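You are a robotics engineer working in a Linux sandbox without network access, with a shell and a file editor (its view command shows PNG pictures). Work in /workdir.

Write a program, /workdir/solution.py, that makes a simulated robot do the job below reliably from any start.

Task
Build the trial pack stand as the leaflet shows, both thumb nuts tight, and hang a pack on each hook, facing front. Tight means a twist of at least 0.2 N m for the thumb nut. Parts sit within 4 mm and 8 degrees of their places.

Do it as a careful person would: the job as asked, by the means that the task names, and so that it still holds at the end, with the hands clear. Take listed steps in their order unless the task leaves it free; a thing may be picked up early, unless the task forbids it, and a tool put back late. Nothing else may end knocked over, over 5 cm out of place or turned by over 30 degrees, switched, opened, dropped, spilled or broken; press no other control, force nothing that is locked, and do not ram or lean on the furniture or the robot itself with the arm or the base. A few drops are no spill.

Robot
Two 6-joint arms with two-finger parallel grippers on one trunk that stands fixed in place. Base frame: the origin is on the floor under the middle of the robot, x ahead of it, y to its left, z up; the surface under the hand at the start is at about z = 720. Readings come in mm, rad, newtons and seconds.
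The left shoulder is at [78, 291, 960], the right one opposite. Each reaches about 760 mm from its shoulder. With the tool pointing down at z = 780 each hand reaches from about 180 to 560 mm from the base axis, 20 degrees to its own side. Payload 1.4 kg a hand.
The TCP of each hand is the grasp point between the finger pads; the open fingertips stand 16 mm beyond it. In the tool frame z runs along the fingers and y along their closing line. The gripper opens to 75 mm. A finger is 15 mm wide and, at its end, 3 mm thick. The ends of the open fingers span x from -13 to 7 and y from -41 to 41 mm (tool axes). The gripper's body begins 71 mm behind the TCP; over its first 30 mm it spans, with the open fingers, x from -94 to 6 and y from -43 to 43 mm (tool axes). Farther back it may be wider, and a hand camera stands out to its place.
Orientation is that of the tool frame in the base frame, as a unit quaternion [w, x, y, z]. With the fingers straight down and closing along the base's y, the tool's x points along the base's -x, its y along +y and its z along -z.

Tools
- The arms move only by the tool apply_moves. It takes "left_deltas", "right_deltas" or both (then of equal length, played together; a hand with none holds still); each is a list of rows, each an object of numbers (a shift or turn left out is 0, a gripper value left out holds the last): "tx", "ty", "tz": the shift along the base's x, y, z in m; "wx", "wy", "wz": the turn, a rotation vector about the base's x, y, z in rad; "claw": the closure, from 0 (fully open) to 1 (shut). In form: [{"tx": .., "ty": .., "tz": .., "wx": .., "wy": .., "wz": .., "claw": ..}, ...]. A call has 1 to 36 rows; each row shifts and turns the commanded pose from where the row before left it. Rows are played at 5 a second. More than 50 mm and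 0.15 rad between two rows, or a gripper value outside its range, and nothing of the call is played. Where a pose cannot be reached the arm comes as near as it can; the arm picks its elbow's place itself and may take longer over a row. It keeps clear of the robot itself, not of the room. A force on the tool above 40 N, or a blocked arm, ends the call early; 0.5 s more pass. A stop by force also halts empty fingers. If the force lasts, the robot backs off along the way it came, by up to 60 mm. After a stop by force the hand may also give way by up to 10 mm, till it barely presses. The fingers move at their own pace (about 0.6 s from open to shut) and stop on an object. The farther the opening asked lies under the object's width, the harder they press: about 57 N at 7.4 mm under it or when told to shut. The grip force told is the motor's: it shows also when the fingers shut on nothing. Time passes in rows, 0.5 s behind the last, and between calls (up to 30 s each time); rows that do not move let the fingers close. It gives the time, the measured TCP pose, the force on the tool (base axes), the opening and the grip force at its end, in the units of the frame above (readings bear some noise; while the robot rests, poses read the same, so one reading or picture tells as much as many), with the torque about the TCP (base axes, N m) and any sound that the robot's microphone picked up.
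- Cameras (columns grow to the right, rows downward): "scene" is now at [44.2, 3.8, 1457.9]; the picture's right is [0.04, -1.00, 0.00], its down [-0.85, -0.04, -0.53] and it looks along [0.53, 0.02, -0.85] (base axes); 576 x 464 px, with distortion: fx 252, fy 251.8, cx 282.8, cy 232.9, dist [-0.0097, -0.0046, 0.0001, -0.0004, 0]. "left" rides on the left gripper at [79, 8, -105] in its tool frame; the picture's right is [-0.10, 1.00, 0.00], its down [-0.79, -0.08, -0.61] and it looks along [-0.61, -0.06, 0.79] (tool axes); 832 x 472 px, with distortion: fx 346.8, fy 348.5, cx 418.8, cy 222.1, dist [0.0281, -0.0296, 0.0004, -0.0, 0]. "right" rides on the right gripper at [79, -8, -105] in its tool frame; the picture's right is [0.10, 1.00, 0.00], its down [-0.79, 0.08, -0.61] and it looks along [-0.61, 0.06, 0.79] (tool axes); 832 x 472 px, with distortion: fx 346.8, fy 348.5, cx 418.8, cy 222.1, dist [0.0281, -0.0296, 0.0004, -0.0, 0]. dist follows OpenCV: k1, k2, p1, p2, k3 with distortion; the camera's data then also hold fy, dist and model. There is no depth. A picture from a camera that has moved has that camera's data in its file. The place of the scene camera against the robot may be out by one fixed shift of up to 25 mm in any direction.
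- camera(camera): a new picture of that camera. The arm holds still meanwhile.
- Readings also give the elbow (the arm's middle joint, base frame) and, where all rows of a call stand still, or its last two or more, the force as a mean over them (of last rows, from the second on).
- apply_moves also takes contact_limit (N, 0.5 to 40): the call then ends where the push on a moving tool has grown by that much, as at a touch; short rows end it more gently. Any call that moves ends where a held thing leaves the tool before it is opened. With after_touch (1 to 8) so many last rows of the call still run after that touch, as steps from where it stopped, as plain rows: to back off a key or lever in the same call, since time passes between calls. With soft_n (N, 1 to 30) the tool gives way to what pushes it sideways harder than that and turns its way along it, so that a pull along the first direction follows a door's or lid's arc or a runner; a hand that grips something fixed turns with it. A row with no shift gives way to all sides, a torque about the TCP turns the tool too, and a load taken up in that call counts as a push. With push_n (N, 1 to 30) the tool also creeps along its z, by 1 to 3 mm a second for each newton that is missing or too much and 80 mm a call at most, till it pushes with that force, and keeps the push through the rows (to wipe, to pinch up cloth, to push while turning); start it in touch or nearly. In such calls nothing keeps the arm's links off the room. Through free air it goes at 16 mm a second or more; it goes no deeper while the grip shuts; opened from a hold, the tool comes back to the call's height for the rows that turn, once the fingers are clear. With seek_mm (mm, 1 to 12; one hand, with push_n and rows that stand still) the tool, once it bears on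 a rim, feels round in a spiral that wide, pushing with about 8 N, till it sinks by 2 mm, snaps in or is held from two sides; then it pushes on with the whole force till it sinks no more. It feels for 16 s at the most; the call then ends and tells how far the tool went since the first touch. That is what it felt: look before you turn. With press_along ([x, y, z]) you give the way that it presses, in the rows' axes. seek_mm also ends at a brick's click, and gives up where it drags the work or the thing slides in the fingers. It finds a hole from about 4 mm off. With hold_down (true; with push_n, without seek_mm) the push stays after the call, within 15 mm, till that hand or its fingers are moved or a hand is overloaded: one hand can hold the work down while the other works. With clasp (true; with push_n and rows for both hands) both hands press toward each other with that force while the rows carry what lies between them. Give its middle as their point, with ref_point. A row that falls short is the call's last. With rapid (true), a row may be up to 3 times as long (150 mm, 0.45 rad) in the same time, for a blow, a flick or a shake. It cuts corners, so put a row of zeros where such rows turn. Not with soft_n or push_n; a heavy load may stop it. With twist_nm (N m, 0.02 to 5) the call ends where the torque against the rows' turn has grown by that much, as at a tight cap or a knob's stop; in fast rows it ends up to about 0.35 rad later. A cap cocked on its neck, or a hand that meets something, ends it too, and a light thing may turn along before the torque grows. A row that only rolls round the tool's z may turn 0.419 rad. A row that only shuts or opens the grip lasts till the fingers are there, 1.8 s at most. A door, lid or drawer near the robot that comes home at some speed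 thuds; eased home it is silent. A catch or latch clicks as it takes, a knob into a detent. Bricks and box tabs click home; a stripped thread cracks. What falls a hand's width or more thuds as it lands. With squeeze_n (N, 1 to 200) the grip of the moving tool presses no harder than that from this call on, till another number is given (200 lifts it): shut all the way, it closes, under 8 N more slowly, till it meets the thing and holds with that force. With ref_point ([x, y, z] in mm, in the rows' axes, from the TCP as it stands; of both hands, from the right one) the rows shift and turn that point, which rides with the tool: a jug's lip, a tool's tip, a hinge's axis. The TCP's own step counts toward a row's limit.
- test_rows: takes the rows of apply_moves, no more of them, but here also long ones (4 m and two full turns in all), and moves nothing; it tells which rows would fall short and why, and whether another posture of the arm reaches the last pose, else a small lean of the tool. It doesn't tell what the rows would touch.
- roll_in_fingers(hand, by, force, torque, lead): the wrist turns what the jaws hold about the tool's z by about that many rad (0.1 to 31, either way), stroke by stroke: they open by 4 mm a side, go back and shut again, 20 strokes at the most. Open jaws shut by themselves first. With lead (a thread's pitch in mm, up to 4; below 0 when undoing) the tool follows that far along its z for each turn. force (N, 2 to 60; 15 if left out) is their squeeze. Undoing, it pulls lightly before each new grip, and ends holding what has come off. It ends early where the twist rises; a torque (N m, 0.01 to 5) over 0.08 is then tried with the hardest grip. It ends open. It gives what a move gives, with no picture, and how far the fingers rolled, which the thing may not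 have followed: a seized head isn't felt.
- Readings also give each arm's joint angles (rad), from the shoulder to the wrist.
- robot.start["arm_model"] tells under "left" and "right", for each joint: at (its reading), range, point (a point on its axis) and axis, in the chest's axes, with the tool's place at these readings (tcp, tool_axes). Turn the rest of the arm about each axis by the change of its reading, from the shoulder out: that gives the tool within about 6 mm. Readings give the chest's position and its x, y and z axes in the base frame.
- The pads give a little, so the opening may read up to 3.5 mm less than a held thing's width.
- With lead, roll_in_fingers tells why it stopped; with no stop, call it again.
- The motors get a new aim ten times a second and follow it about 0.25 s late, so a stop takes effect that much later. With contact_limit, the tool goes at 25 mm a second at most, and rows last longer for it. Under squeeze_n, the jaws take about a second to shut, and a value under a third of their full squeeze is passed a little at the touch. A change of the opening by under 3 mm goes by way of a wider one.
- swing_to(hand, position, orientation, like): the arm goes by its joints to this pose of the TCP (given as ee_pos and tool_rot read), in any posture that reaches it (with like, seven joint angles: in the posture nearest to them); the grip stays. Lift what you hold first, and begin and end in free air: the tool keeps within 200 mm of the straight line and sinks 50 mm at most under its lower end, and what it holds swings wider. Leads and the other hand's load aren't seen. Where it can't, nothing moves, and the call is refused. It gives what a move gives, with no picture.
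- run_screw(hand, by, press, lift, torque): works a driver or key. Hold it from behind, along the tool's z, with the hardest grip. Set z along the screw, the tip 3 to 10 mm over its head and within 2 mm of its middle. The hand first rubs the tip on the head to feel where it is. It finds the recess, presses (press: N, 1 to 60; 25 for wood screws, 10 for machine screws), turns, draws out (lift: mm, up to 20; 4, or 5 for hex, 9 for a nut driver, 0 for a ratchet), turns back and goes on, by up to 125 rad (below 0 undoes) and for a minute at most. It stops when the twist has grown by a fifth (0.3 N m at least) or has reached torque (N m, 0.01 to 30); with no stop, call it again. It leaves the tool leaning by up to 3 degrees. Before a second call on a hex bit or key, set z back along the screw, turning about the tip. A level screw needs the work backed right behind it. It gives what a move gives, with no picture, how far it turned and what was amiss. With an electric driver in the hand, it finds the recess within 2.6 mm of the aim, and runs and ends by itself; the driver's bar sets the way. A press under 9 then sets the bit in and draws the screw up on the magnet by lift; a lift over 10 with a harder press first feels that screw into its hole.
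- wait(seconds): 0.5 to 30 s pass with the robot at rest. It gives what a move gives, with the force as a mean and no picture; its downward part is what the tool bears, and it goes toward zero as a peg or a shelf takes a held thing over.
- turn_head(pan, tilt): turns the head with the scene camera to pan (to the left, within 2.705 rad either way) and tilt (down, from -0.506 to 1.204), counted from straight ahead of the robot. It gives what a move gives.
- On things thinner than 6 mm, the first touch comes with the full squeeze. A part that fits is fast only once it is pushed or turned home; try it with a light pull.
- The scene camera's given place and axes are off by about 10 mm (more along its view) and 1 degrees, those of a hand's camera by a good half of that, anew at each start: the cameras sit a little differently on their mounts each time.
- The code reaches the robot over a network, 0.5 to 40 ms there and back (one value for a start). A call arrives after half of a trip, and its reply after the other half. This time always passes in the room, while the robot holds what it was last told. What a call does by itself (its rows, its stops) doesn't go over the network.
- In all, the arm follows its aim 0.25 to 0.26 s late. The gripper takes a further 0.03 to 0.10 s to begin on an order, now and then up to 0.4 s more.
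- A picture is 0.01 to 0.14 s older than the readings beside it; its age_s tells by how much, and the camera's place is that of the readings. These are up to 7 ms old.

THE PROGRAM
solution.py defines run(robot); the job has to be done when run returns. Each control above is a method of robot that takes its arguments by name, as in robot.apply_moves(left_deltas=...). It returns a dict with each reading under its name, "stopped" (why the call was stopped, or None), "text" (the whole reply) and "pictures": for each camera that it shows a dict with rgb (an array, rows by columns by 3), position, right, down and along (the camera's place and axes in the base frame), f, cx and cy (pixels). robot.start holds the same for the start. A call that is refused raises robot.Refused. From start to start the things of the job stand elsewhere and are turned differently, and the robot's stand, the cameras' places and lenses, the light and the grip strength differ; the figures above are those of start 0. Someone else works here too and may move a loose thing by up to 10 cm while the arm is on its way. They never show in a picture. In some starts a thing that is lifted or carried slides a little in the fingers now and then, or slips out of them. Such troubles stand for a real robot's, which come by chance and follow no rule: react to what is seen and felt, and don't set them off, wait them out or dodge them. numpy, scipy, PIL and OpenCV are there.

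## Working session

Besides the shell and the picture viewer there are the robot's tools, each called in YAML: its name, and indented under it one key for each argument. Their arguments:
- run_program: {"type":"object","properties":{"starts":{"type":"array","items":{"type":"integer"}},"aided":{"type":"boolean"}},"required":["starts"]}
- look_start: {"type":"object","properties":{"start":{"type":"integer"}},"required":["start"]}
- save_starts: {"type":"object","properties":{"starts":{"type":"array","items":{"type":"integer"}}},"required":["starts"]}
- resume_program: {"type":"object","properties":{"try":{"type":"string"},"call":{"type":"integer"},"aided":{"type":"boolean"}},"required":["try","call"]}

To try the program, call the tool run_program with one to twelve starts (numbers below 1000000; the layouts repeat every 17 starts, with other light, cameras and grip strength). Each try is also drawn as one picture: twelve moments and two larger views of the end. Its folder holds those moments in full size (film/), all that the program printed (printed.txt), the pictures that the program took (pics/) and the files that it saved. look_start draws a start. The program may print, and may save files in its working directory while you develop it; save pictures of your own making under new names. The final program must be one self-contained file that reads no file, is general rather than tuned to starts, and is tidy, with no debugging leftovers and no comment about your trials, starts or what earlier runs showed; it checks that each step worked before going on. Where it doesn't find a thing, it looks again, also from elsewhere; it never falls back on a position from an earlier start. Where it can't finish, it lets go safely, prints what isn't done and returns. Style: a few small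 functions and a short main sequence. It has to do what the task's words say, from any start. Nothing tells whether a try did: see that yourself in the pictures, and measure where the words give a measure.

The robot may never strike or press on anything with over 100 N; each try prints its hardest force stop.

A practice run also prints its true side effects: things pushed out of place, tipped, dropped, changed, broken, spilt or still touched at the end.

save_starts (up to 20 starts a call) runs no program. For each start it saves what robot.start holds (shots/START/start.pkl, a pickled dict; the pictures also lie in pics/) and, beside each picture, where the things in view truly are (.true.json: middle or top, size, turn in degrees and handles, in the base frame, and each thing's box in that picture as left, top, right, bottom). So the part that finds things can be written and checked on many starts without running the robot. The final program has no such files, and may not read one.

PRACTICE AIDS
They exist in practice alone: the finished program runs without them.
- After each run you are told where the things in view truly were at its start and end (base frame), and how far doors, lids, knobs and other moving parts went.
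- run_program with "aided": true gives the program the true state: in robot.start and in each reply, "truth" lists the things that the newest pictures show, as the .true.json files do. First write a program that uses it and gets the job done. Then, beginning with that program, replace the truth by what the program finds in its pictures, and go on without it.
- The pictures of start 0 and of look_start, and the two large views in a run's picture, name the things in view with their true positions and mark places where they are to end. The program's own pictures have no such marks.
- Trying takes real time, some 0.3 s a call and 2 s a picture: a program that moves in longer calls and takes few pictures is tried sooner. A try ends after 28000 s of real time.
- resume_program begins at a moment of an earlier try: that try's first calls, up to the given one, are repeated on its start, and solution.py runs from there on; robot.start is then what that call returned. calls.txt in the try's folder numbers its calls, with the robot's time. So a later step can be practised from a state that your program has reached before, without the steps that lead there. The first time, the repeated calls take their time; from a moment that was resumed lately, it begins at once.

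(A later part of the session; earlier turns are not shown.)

View /workdir/runs/068_start132/film.png

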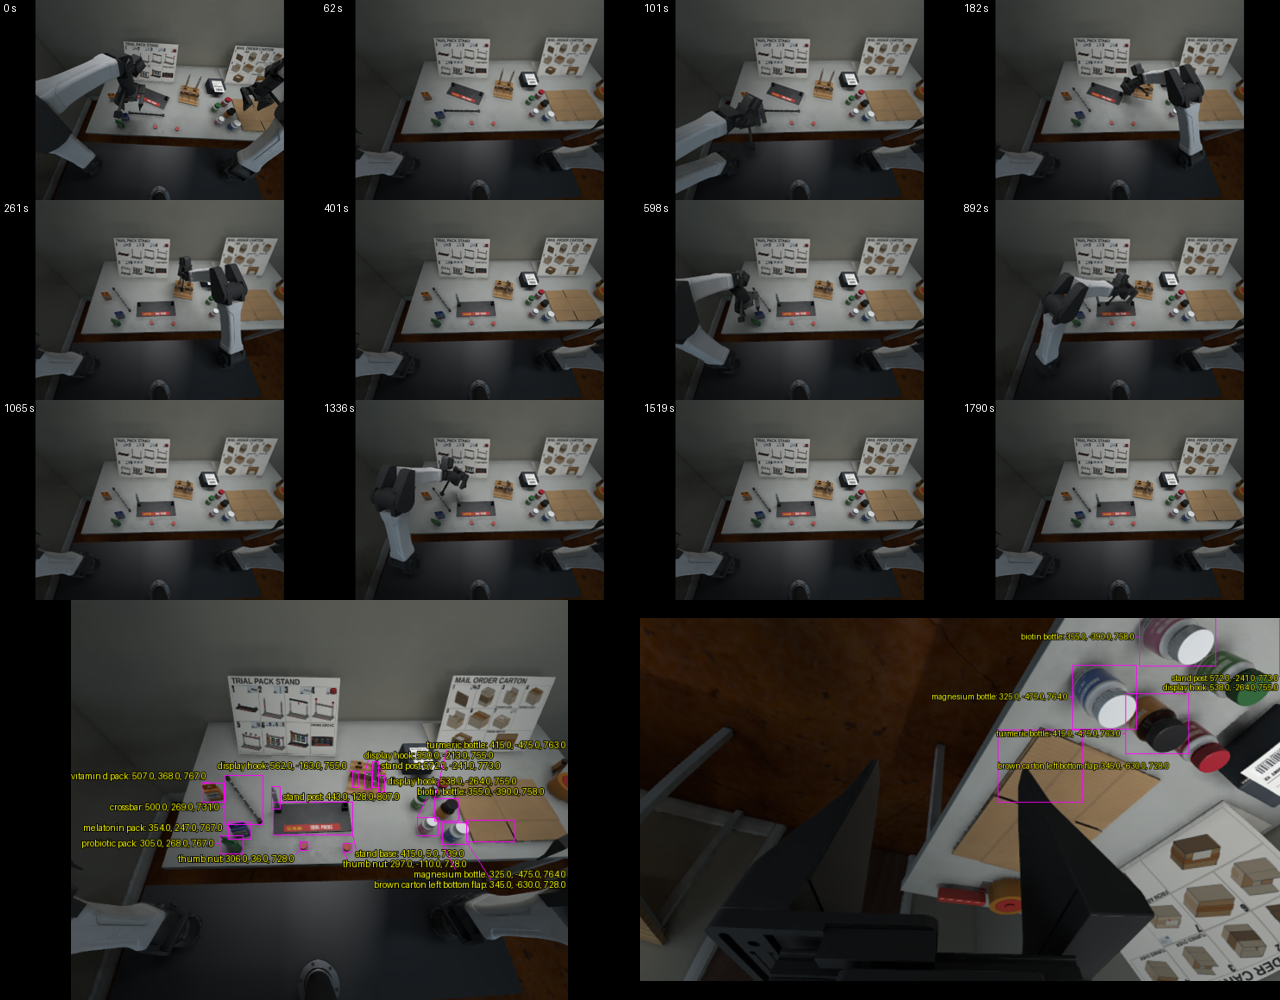

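```bash
cd /workdir/runs; ls 068_start132 068_start132/film; ls 068_start132/pics | grep -v json | tail -42 | tr '\n' ' '; echo; grep -n "stop\|force\|left the" 068_start132/calls.txt | head; grep -n "stop\|force" 068_start121/calls.txt 068_start126/calls.txt | head; tail -3 068_start132/calls.txt
```

```text
068_start132:
calls.txt
film
film.png
pics
printed.txt
solution.py

068_start132/film:
00_0s.png
01_62s.png
02_101s.png
03_182s.png
04_261s.png
05_401s.png
06_598s.png
07_892s.png
08_1065s.png
09_1336s.png
10_1519s.png
11_1790s.png
575_left.png 580_right.png 583_right.png 586_right.png 589_right.png 592_right.png 597_left.png 601_left.png 606_right.png 609_right.png 614_left.png 619_right.png 622_right.png 625_right.png 630_left.png 634_left.png 639_right.png 642_right.png 647_left.png 652_right.png 655_right.png 658_right.png 663_left.png 667_scene.png 670_right.png 673_right.png 678_left.png 684_right.png 687_right.png 692_left.png 695_left.png 700_right.png 703_right.png 708_left.png 714_right.png 717_right.png 720_right.png 725_left.png 728_scene.png 731_right.png 734_right.png 739_left.png 
682 1768.7 s camera
683 1783.4 s test_rows
684 1790.0 s apply_moves
```

```bash
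cd /workdir/dev; ls /workdir/runs/068_start132/pics | grep -v json | tr '\n' ' ' | cut -c300-1500; cat > m11.py <<'E'
import cv2,numpy as np,glob
R='/workdir/runs/068_start132/pics/'
F=[f for f in sorted(glob.glob(R+'*.png')) if 'scene' not in f]
F=[f for f in F if int(f.split('/')[-1][:3])>=690][:10]+F[-2:]
ims=[]
for f in F:
    im=cv2.resize(cv2.imread(f),(520,295),interpolation=cv2.INTER_AREA);cv2.putText(im,f.split('/')[-1],(3,14),0,.5,(0,255,255));ims.append(im)
cv2.imwrite('/tmp/a.png',np.vstack([np.hstack(ims[i:i+3]) for i in range(0,12,3)]))
E
python3 m11.py; grep -n "def post_grips" -A10 src/e_parts.py; grep -n "^POST\|^HOLDER" -A2 src/e_parts.py; grep -n "def holder_shape" -A22 src/b_shapes.py; sed -n 144,178p src/j_hands.py
```

```text
_left.png 107_left.png 114_right.png 119_right.png 130_right.png 132_right.png 134_right.png 136_right.png 138_right.png 140_right.png 148_left.png 152_left.png 156_left.png 166_left.png 168_left.png 170_left.png 173_left.png 175_left.png 177_left.png 182_left.png 189_right.png 193_right.png 202_right.png 205_right.png 209_left.png 212_left.png 215_left.png 225_left.png 226_right.png 231_left.png 240_right.png 241_left.png 247_right.png 250_right.png 262_right.png 270_left.png 276_right.png 279_right.png 282_right.png 289_left.png 294_scene.png 297_right.png 301_right.png 307_left.png 313_right.png 316_right.png 320_right.png 326_left.png 333_right.png 336_right.png 339_right.png 345_left.png 348_left.png 352_left.png 357_right.png 362_left.png 368_right.png 371_right.png 374_right.png 380_left.png 385_right.png 391_left.png 396_right.png 399_right.png 402_right.png 408_left.png 411_scene.png 414_right.png 417_right.png 422_left.png 429_right.png 432_right.png 437_left.png 441_left.png 446_right.png 449_right.png 452_right.png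 457_left.png 461_left.png 464_left.png 469_right.png 472_right.png 475_right.png 478_right.png 484_left.png 487_left.png 490_left.png 495_right.png 498_right.
49:def post_grips():
50-    for yaw, pitch, back in product((0, 90, 180, 270), range(-60, 61, 10), (0, 13)):
51-        yield Grip((0, 0, 106), rz(yaw), 14, pitch, back, abs(pitch - 10) / 30)
52-    for yaw, pitch, side, height in product((0, 90, 180, 270), (50, 70, 90, 110, 130), (-1, 1), (20, 50, 80, 110)):
53-        yield Grip((0, 0, height), rz(yaw), 14, pitch * side, 14, 2, False, 14)
54-
55-
56-def bar_grips():
57-    for yaw, along, pitch in product((0, 180), (-80, -37, 0, 37, 80), range(-30, 41, 10)):
58-        eye_in_view = along == -80 and 10 <= pitch <= 30
59-        yield Grip(apply(rz(yaw), (along, 0, 13)), rz(yaw), 6, pitch, 7, abs(pitch) / 60 + abs(along) / 60, eye_in_view)
111:HOLDER = Kind(holder_shape(), 'orange', [EYE])
112:POST = Kind(post_shape(), None, [EYE, rx(90)], post_grips(), [rz(yaw) for yaw in (0, 90, 180, 270)],
113-            wedged=[rx(77)], height=SHOULDER)
114-BAR = Kind(bar_shape(), 'dark', [rx(roll) for roll in (0, 90, -90, 153, -153, 180)], bar_grips(), [EYE, rz(180)],
--
120:POSTS, NUTS = ['left post', 'right post'], ['first nut', 'second nut']
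121-HOOKS, PACKS = ['first hook', 'second hook', 'third hook'], ['orange pack', 'green pack', 'blue pack']
122-KINDS = {'base': BASE, 'holder': HOLDER, 'bar': BAR, **dict.fromkeys(NUTS, NUT),
126:def holder_shape():
127-    shape = Shape(6)
128-    shape.prism(box(-75, 75, -85, 85), 0, 10)
129-    shape.prism(box(-72, 72, -8, -2), 10, 45)
130-    for x in (-40, 40):
131-        shape.prism(square(14, x, 60), 10, 28)
132-    shape.paint('orange', [-66, -26, 26, 66], [-76, -45, 30, 76], 10)
133-    shape.paint('pale', [-88, 88], [-60, 0, 60], 0)
134-    shape.paint('pale', [-50, 0, 50], [-98, 110], 0)
135-    return shape.finish()
136-
137-
138-def post_shape():
139-    shape = Shape(5)
140-    shape.prism(square(7), 0, SHOULDER, seen='sides')
141-    shape.prism(disc(3, corners=12), SHOULDER, STUD_TOP, seen='top sides')
142-    shape.spacing = 1.5
143-    shape.prism(square(7), 0, SHOULDER, seen='bottom top')
144-    return shape.finish()
145-
146-
147-def bar_shape():
148-    shape = Shape(4)
        hop = self.take(name, goals, EYE, keep_clear)
        self.set_down(hop.hand, hop.place, hop.landing)

    def nudge(self, name):
        """Shoves a part with shut fingers to where it can be gripped; it has to be found anew then."""
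        way, hand, path = self.shove(name)
        self.park(OTHER[hand])
        self.jaws(hand, 0)
        self.travel(hand, path[0])
        for tool in path[1:3]:
            self.look(hand)
            self.glide(hand, tool, tolerance=1.2, contact_limit=22)
        self.place(name, 'table', shift(*way) @ self.pose(name), SHIFTED)
        self.lose(name)
        for tool in path[3:]:
            self.glide(hand, tool, rounds=0, contact_limit=22)

    def make_room(self, name):
        """Frees a part that cannot be taken: a loose part near it is put aside or, if that is no help, it is shoved."""
        if any(map(self.held, SIDE)):
            return
        middle, loose = apply(self.pose(name), KINDS[name].shape.middle), self.frames[name].parent == 'table'
        others = [part for part in self.parts
                  if self.frames[part].parent in ('table', 'holder') and part not in (name, *TRAYS, *POSTS)]
        near = {part: norm(apply(self.pose(part), KINDS[part].shape.dots) - middle, axis=1).min() + 40 * whim
                for part, whim in zip(others, self.whims(len(others)))}
        if loose and self.hardship(name, self.obstacles(name, *SIDE, *others)) == np.inf:
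            self.nudge(name)
        elif min(near.values(), default=np.inf) < 150:
            self.put_aside(min(near, key=near.get), (ELBOW_ROOM, shift(*middle[:2], TABLE)))
        elif loose:
            self.nudge(name)

    def drag_base(self, side, way):
        """Drags the base along a way by one socket, watching how it twists between the fingers.
```

View /tmp/a.png

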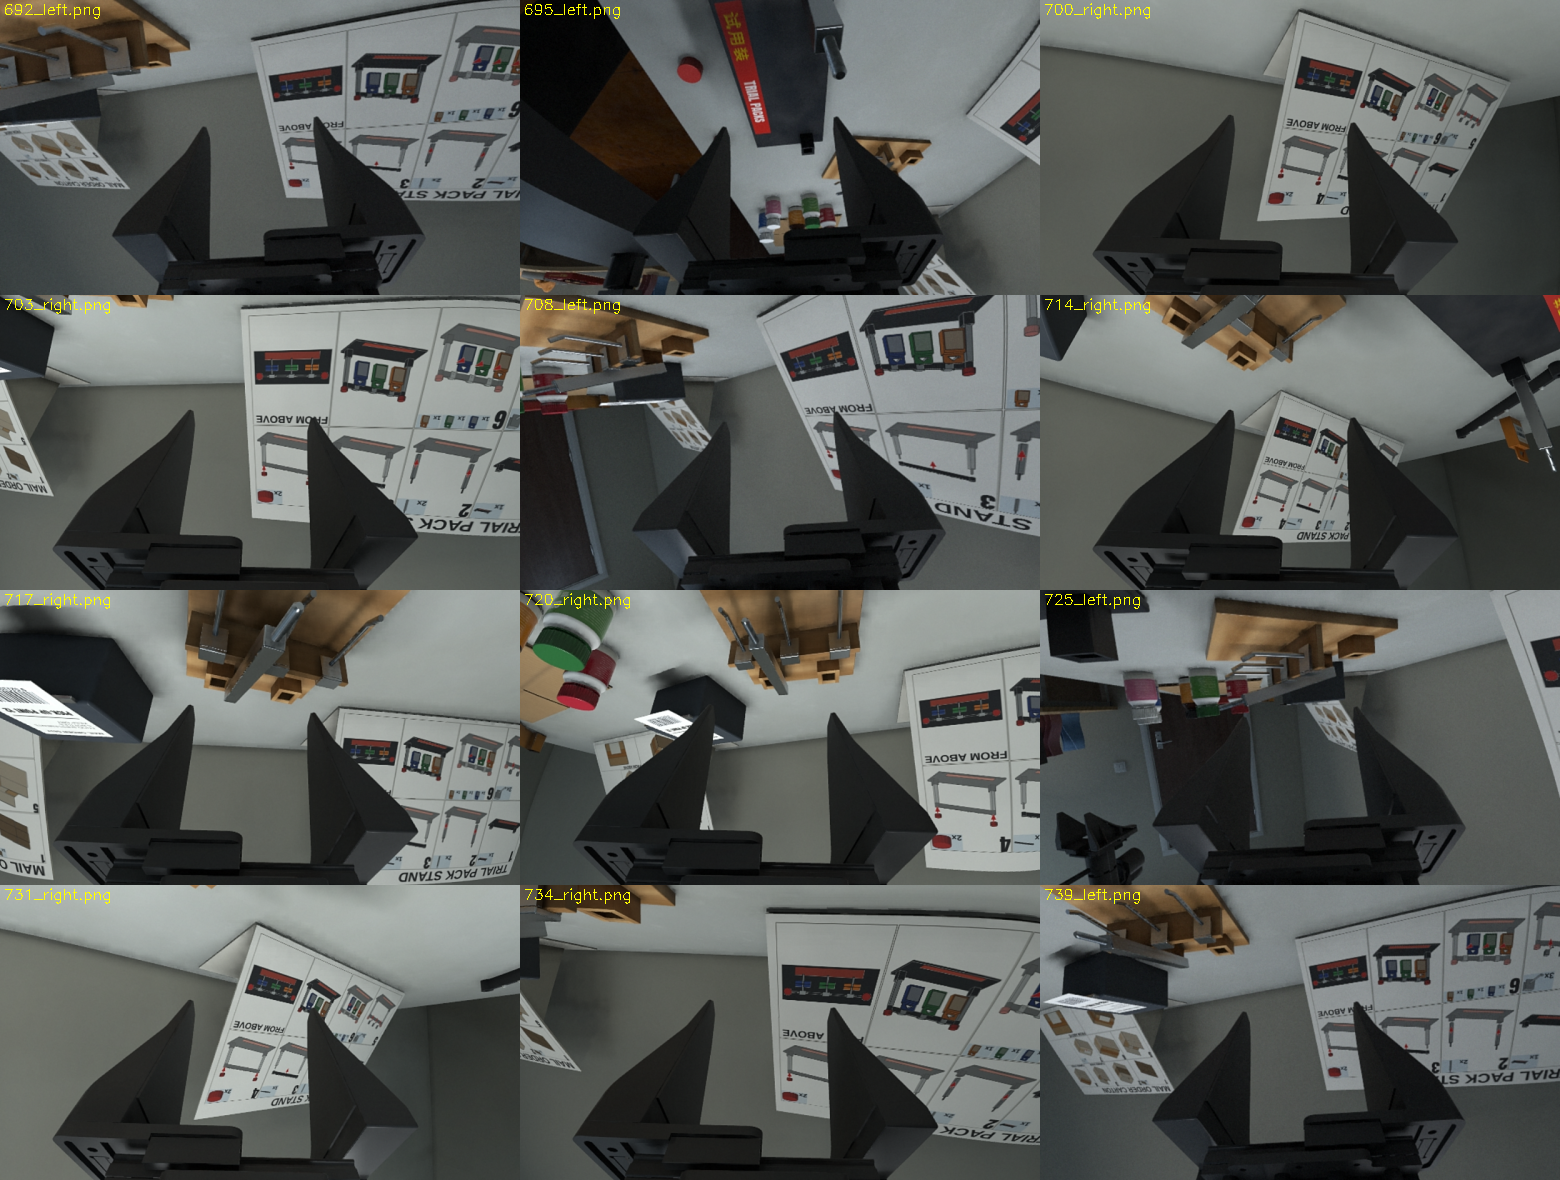

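```bash
cd /workdir/dev; cmp ../solution.py /workdir/runs/068_start121/solution.py && echo "solution.py is the version that ran"; cat > m12.py <<'E'
import numpy as np,cv2
# start: base xy yaw, bar xy, hooks xy, posts xy, nuts xy (true end places)
D={121:((390,16,-101),(419,11),[(405,88),(392,18),(377,-56)],[(442,130),(396,-109)]),
122:((394,-2,-91),(424,-3),[(396,70),(395,-2),(394,-76)],[(426,119),(422,-124)]),
123:((406,74,-101),(435,68),[(422,147),(407,75),(393,2)],[(459,187),(411,-52)]),
124:((407,18,-96),(438,15),[(417,93),(409,19),(401,-55)],[(450,135),(424,-107)]),
125:((413,38,-95),(443,35),[(421,113),(414,39),(408,-35)],[(453,157),(432,-86)]),
126:((400,76,-103),(428,69),[(417,147),(400,76),(384,5)],[(456,188),(401,-49)]),
127:((411,72,-103.5),(441,65),[(430,144),(413,70),(396,1)],[(469,184),(412,-53)]),
128:((405,99,-108),(433,90),[(429,168),(407,100),(384,30)],[(471,205),(395,-26)]),
129:((402,42,-95),(432,40),[(410,115),(404,44),(398,-30)],[(442,161),(422,-82)]),
130:((399,29,-91),(428,29),[(401,103),(400,31),(398,-44)],[(431,151),(426,-93)]),
131:((406,84,-103),(436,77),[(425,157),(408,85),(391,13)],[(463,196),(408,-42)])}
for s,((x,y,a),bar,H,P) in D.items():
    a=np.radians(a);R=np.array([[np.cos(a),np.sin(a)],[-np.sin(a),np.cos(a)]]);f=lambda p:(np.array(p)-[x,y])@R.T
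    print(s,'bar',(f(bar)-[0,30]).round(1),'posts',np.linalg.norm(f(P)-[[-122,30],[122,30]],axis=1).round(1),'hooks',(f(H)[:,0]-[-73,0,73]).round(1))
ims=[]
for s in D:
    im=cv2.imread(sorted(__import__('glob').glob(f'/workdir/runs/068_start{s}/film/11_*'))[0]);h,w=im.shape[:2]
    im=cv2.resize(im[int(.3*h):int(.66*h),int(.28*w):int(.66*w)],(390,300),interpolation=cv2.INTER_CUBIC);cv2.putText(im,str(s),(3,16),0,.6,(0,255,255));ims.append(im)
ims.append(0*ims[0]);cv2.imwrite('/tmp/a.png',np.vstack([np.hstack(ims[i:i+4]) for i in (0,4,8)]))
E
python3 m12.py; grep -n "#" ../solution.py | grep -v -- "-----" | cut -c1-140; grep -n -i "start [0-9]\|trial run\|earlier run\|debug\|TODO" ../solution.py
```

```text
solution.py is the version that ran
121 bar [-0.6 -0.6] posts [0.7 0.5] hooks [-0.5 -2.3  0.2]
122 bar [0.5 0. ] posts [0.5 0.5] hooks [ 1. -0.  1.]
123 bar [ 0.4 -0.4] posts [1.1 1.3] hooks [-1.7 -1.2  0.2]
124 bar [-0.3  1.1] posts [1.3 0.5] hooks [-2.6 -1.2  0.2]
125 bar [0.4 0.1] posts [0.5 0.3] hooks [-2.4 -1.1  0.2]
126 bar [ 0.5 -1.1] posts [0.7 1. ] hooks [-0.   0.  -0.2]
127 bar [-0.2  0.8] posts [0.5 0.7] hooks [-1.4  1.5 -0.5]
128 bar [-0.1 -0.6] posts [0.8 0.9] hooks [-0.  -1.6 -0.9]
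129 bar [-0.6  0.1] posts [0.5 0.8] hooks [-0.4 -2.2 -0.9]
130 bar [-0.5 -1. ] posts [0.6 1. ] hooks [-1. -2.  0.]
131 bar [0.1 0.8] posts [0.3 0.4] hooks [-2.4 -1.4 -0.4]
669:# Balls that fill an arm: the link (3 is the tool), the middle in its frame and the radius.
781:# What tells the two sides of a part apart: the turn that swaps them, the way the front faces, two sets of points on it,
782:# and a ratio of their brightness that is over one in front and under one behind. A pack has its name at mid height
783:# in front and a bar code low down behind; a nut has a plain top and a hole below.
1725:# One move of a part: how the jaws turn it as they shut, where it is to lie, the pose to let it go in,
1726:# and whether that is the end of its way.
2231:# A point of a held part, the point of another part that it has to meet, and how the held part leans meanwhile.
```

View /tmp/a.png

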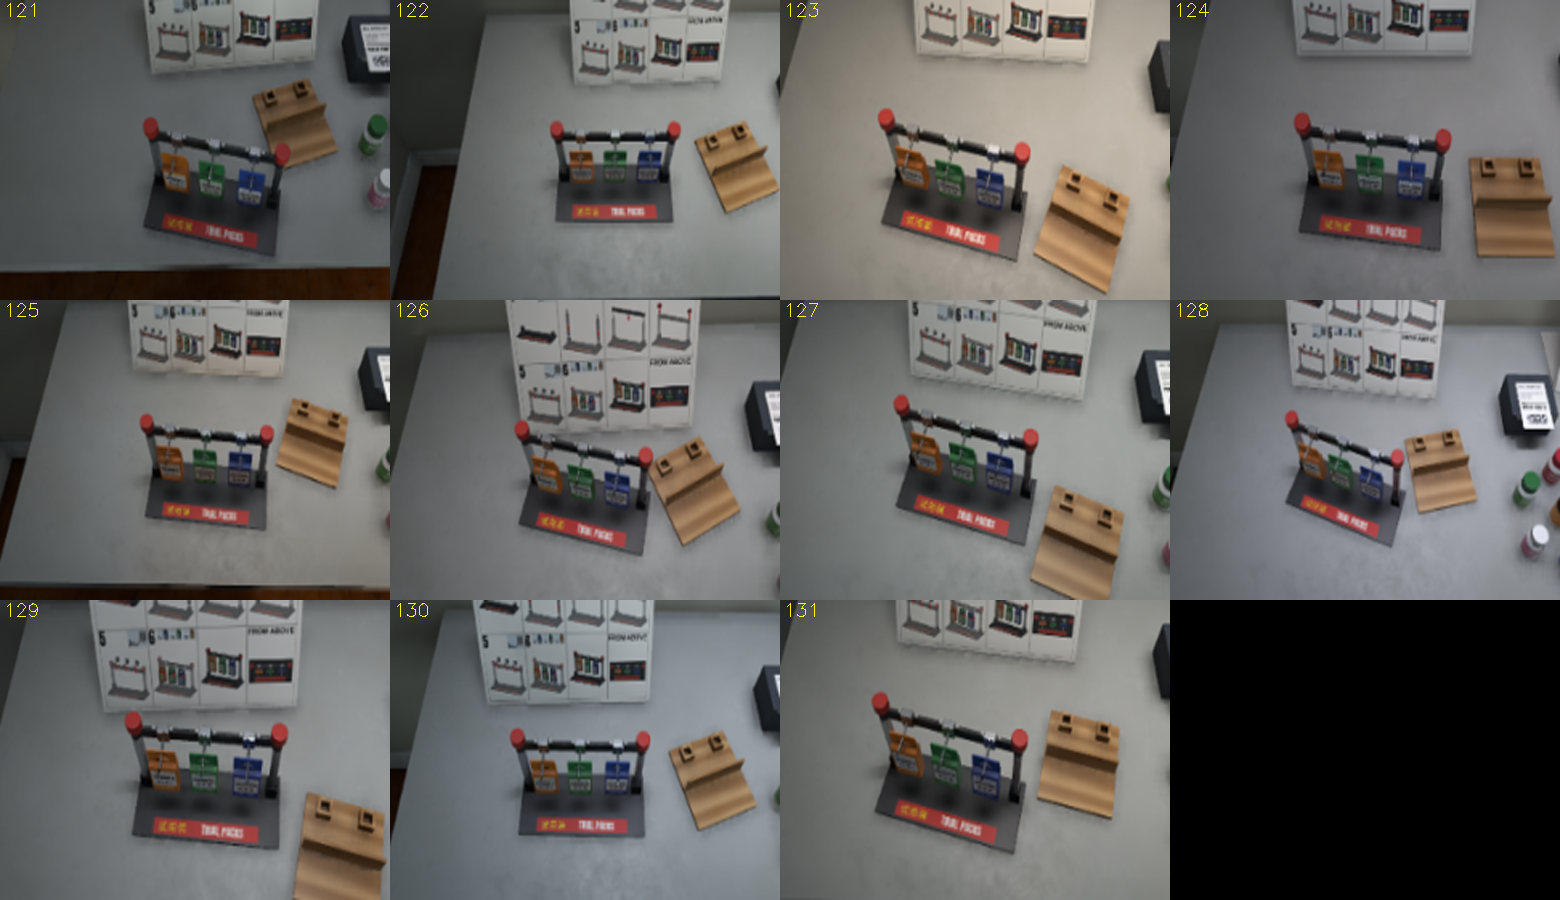

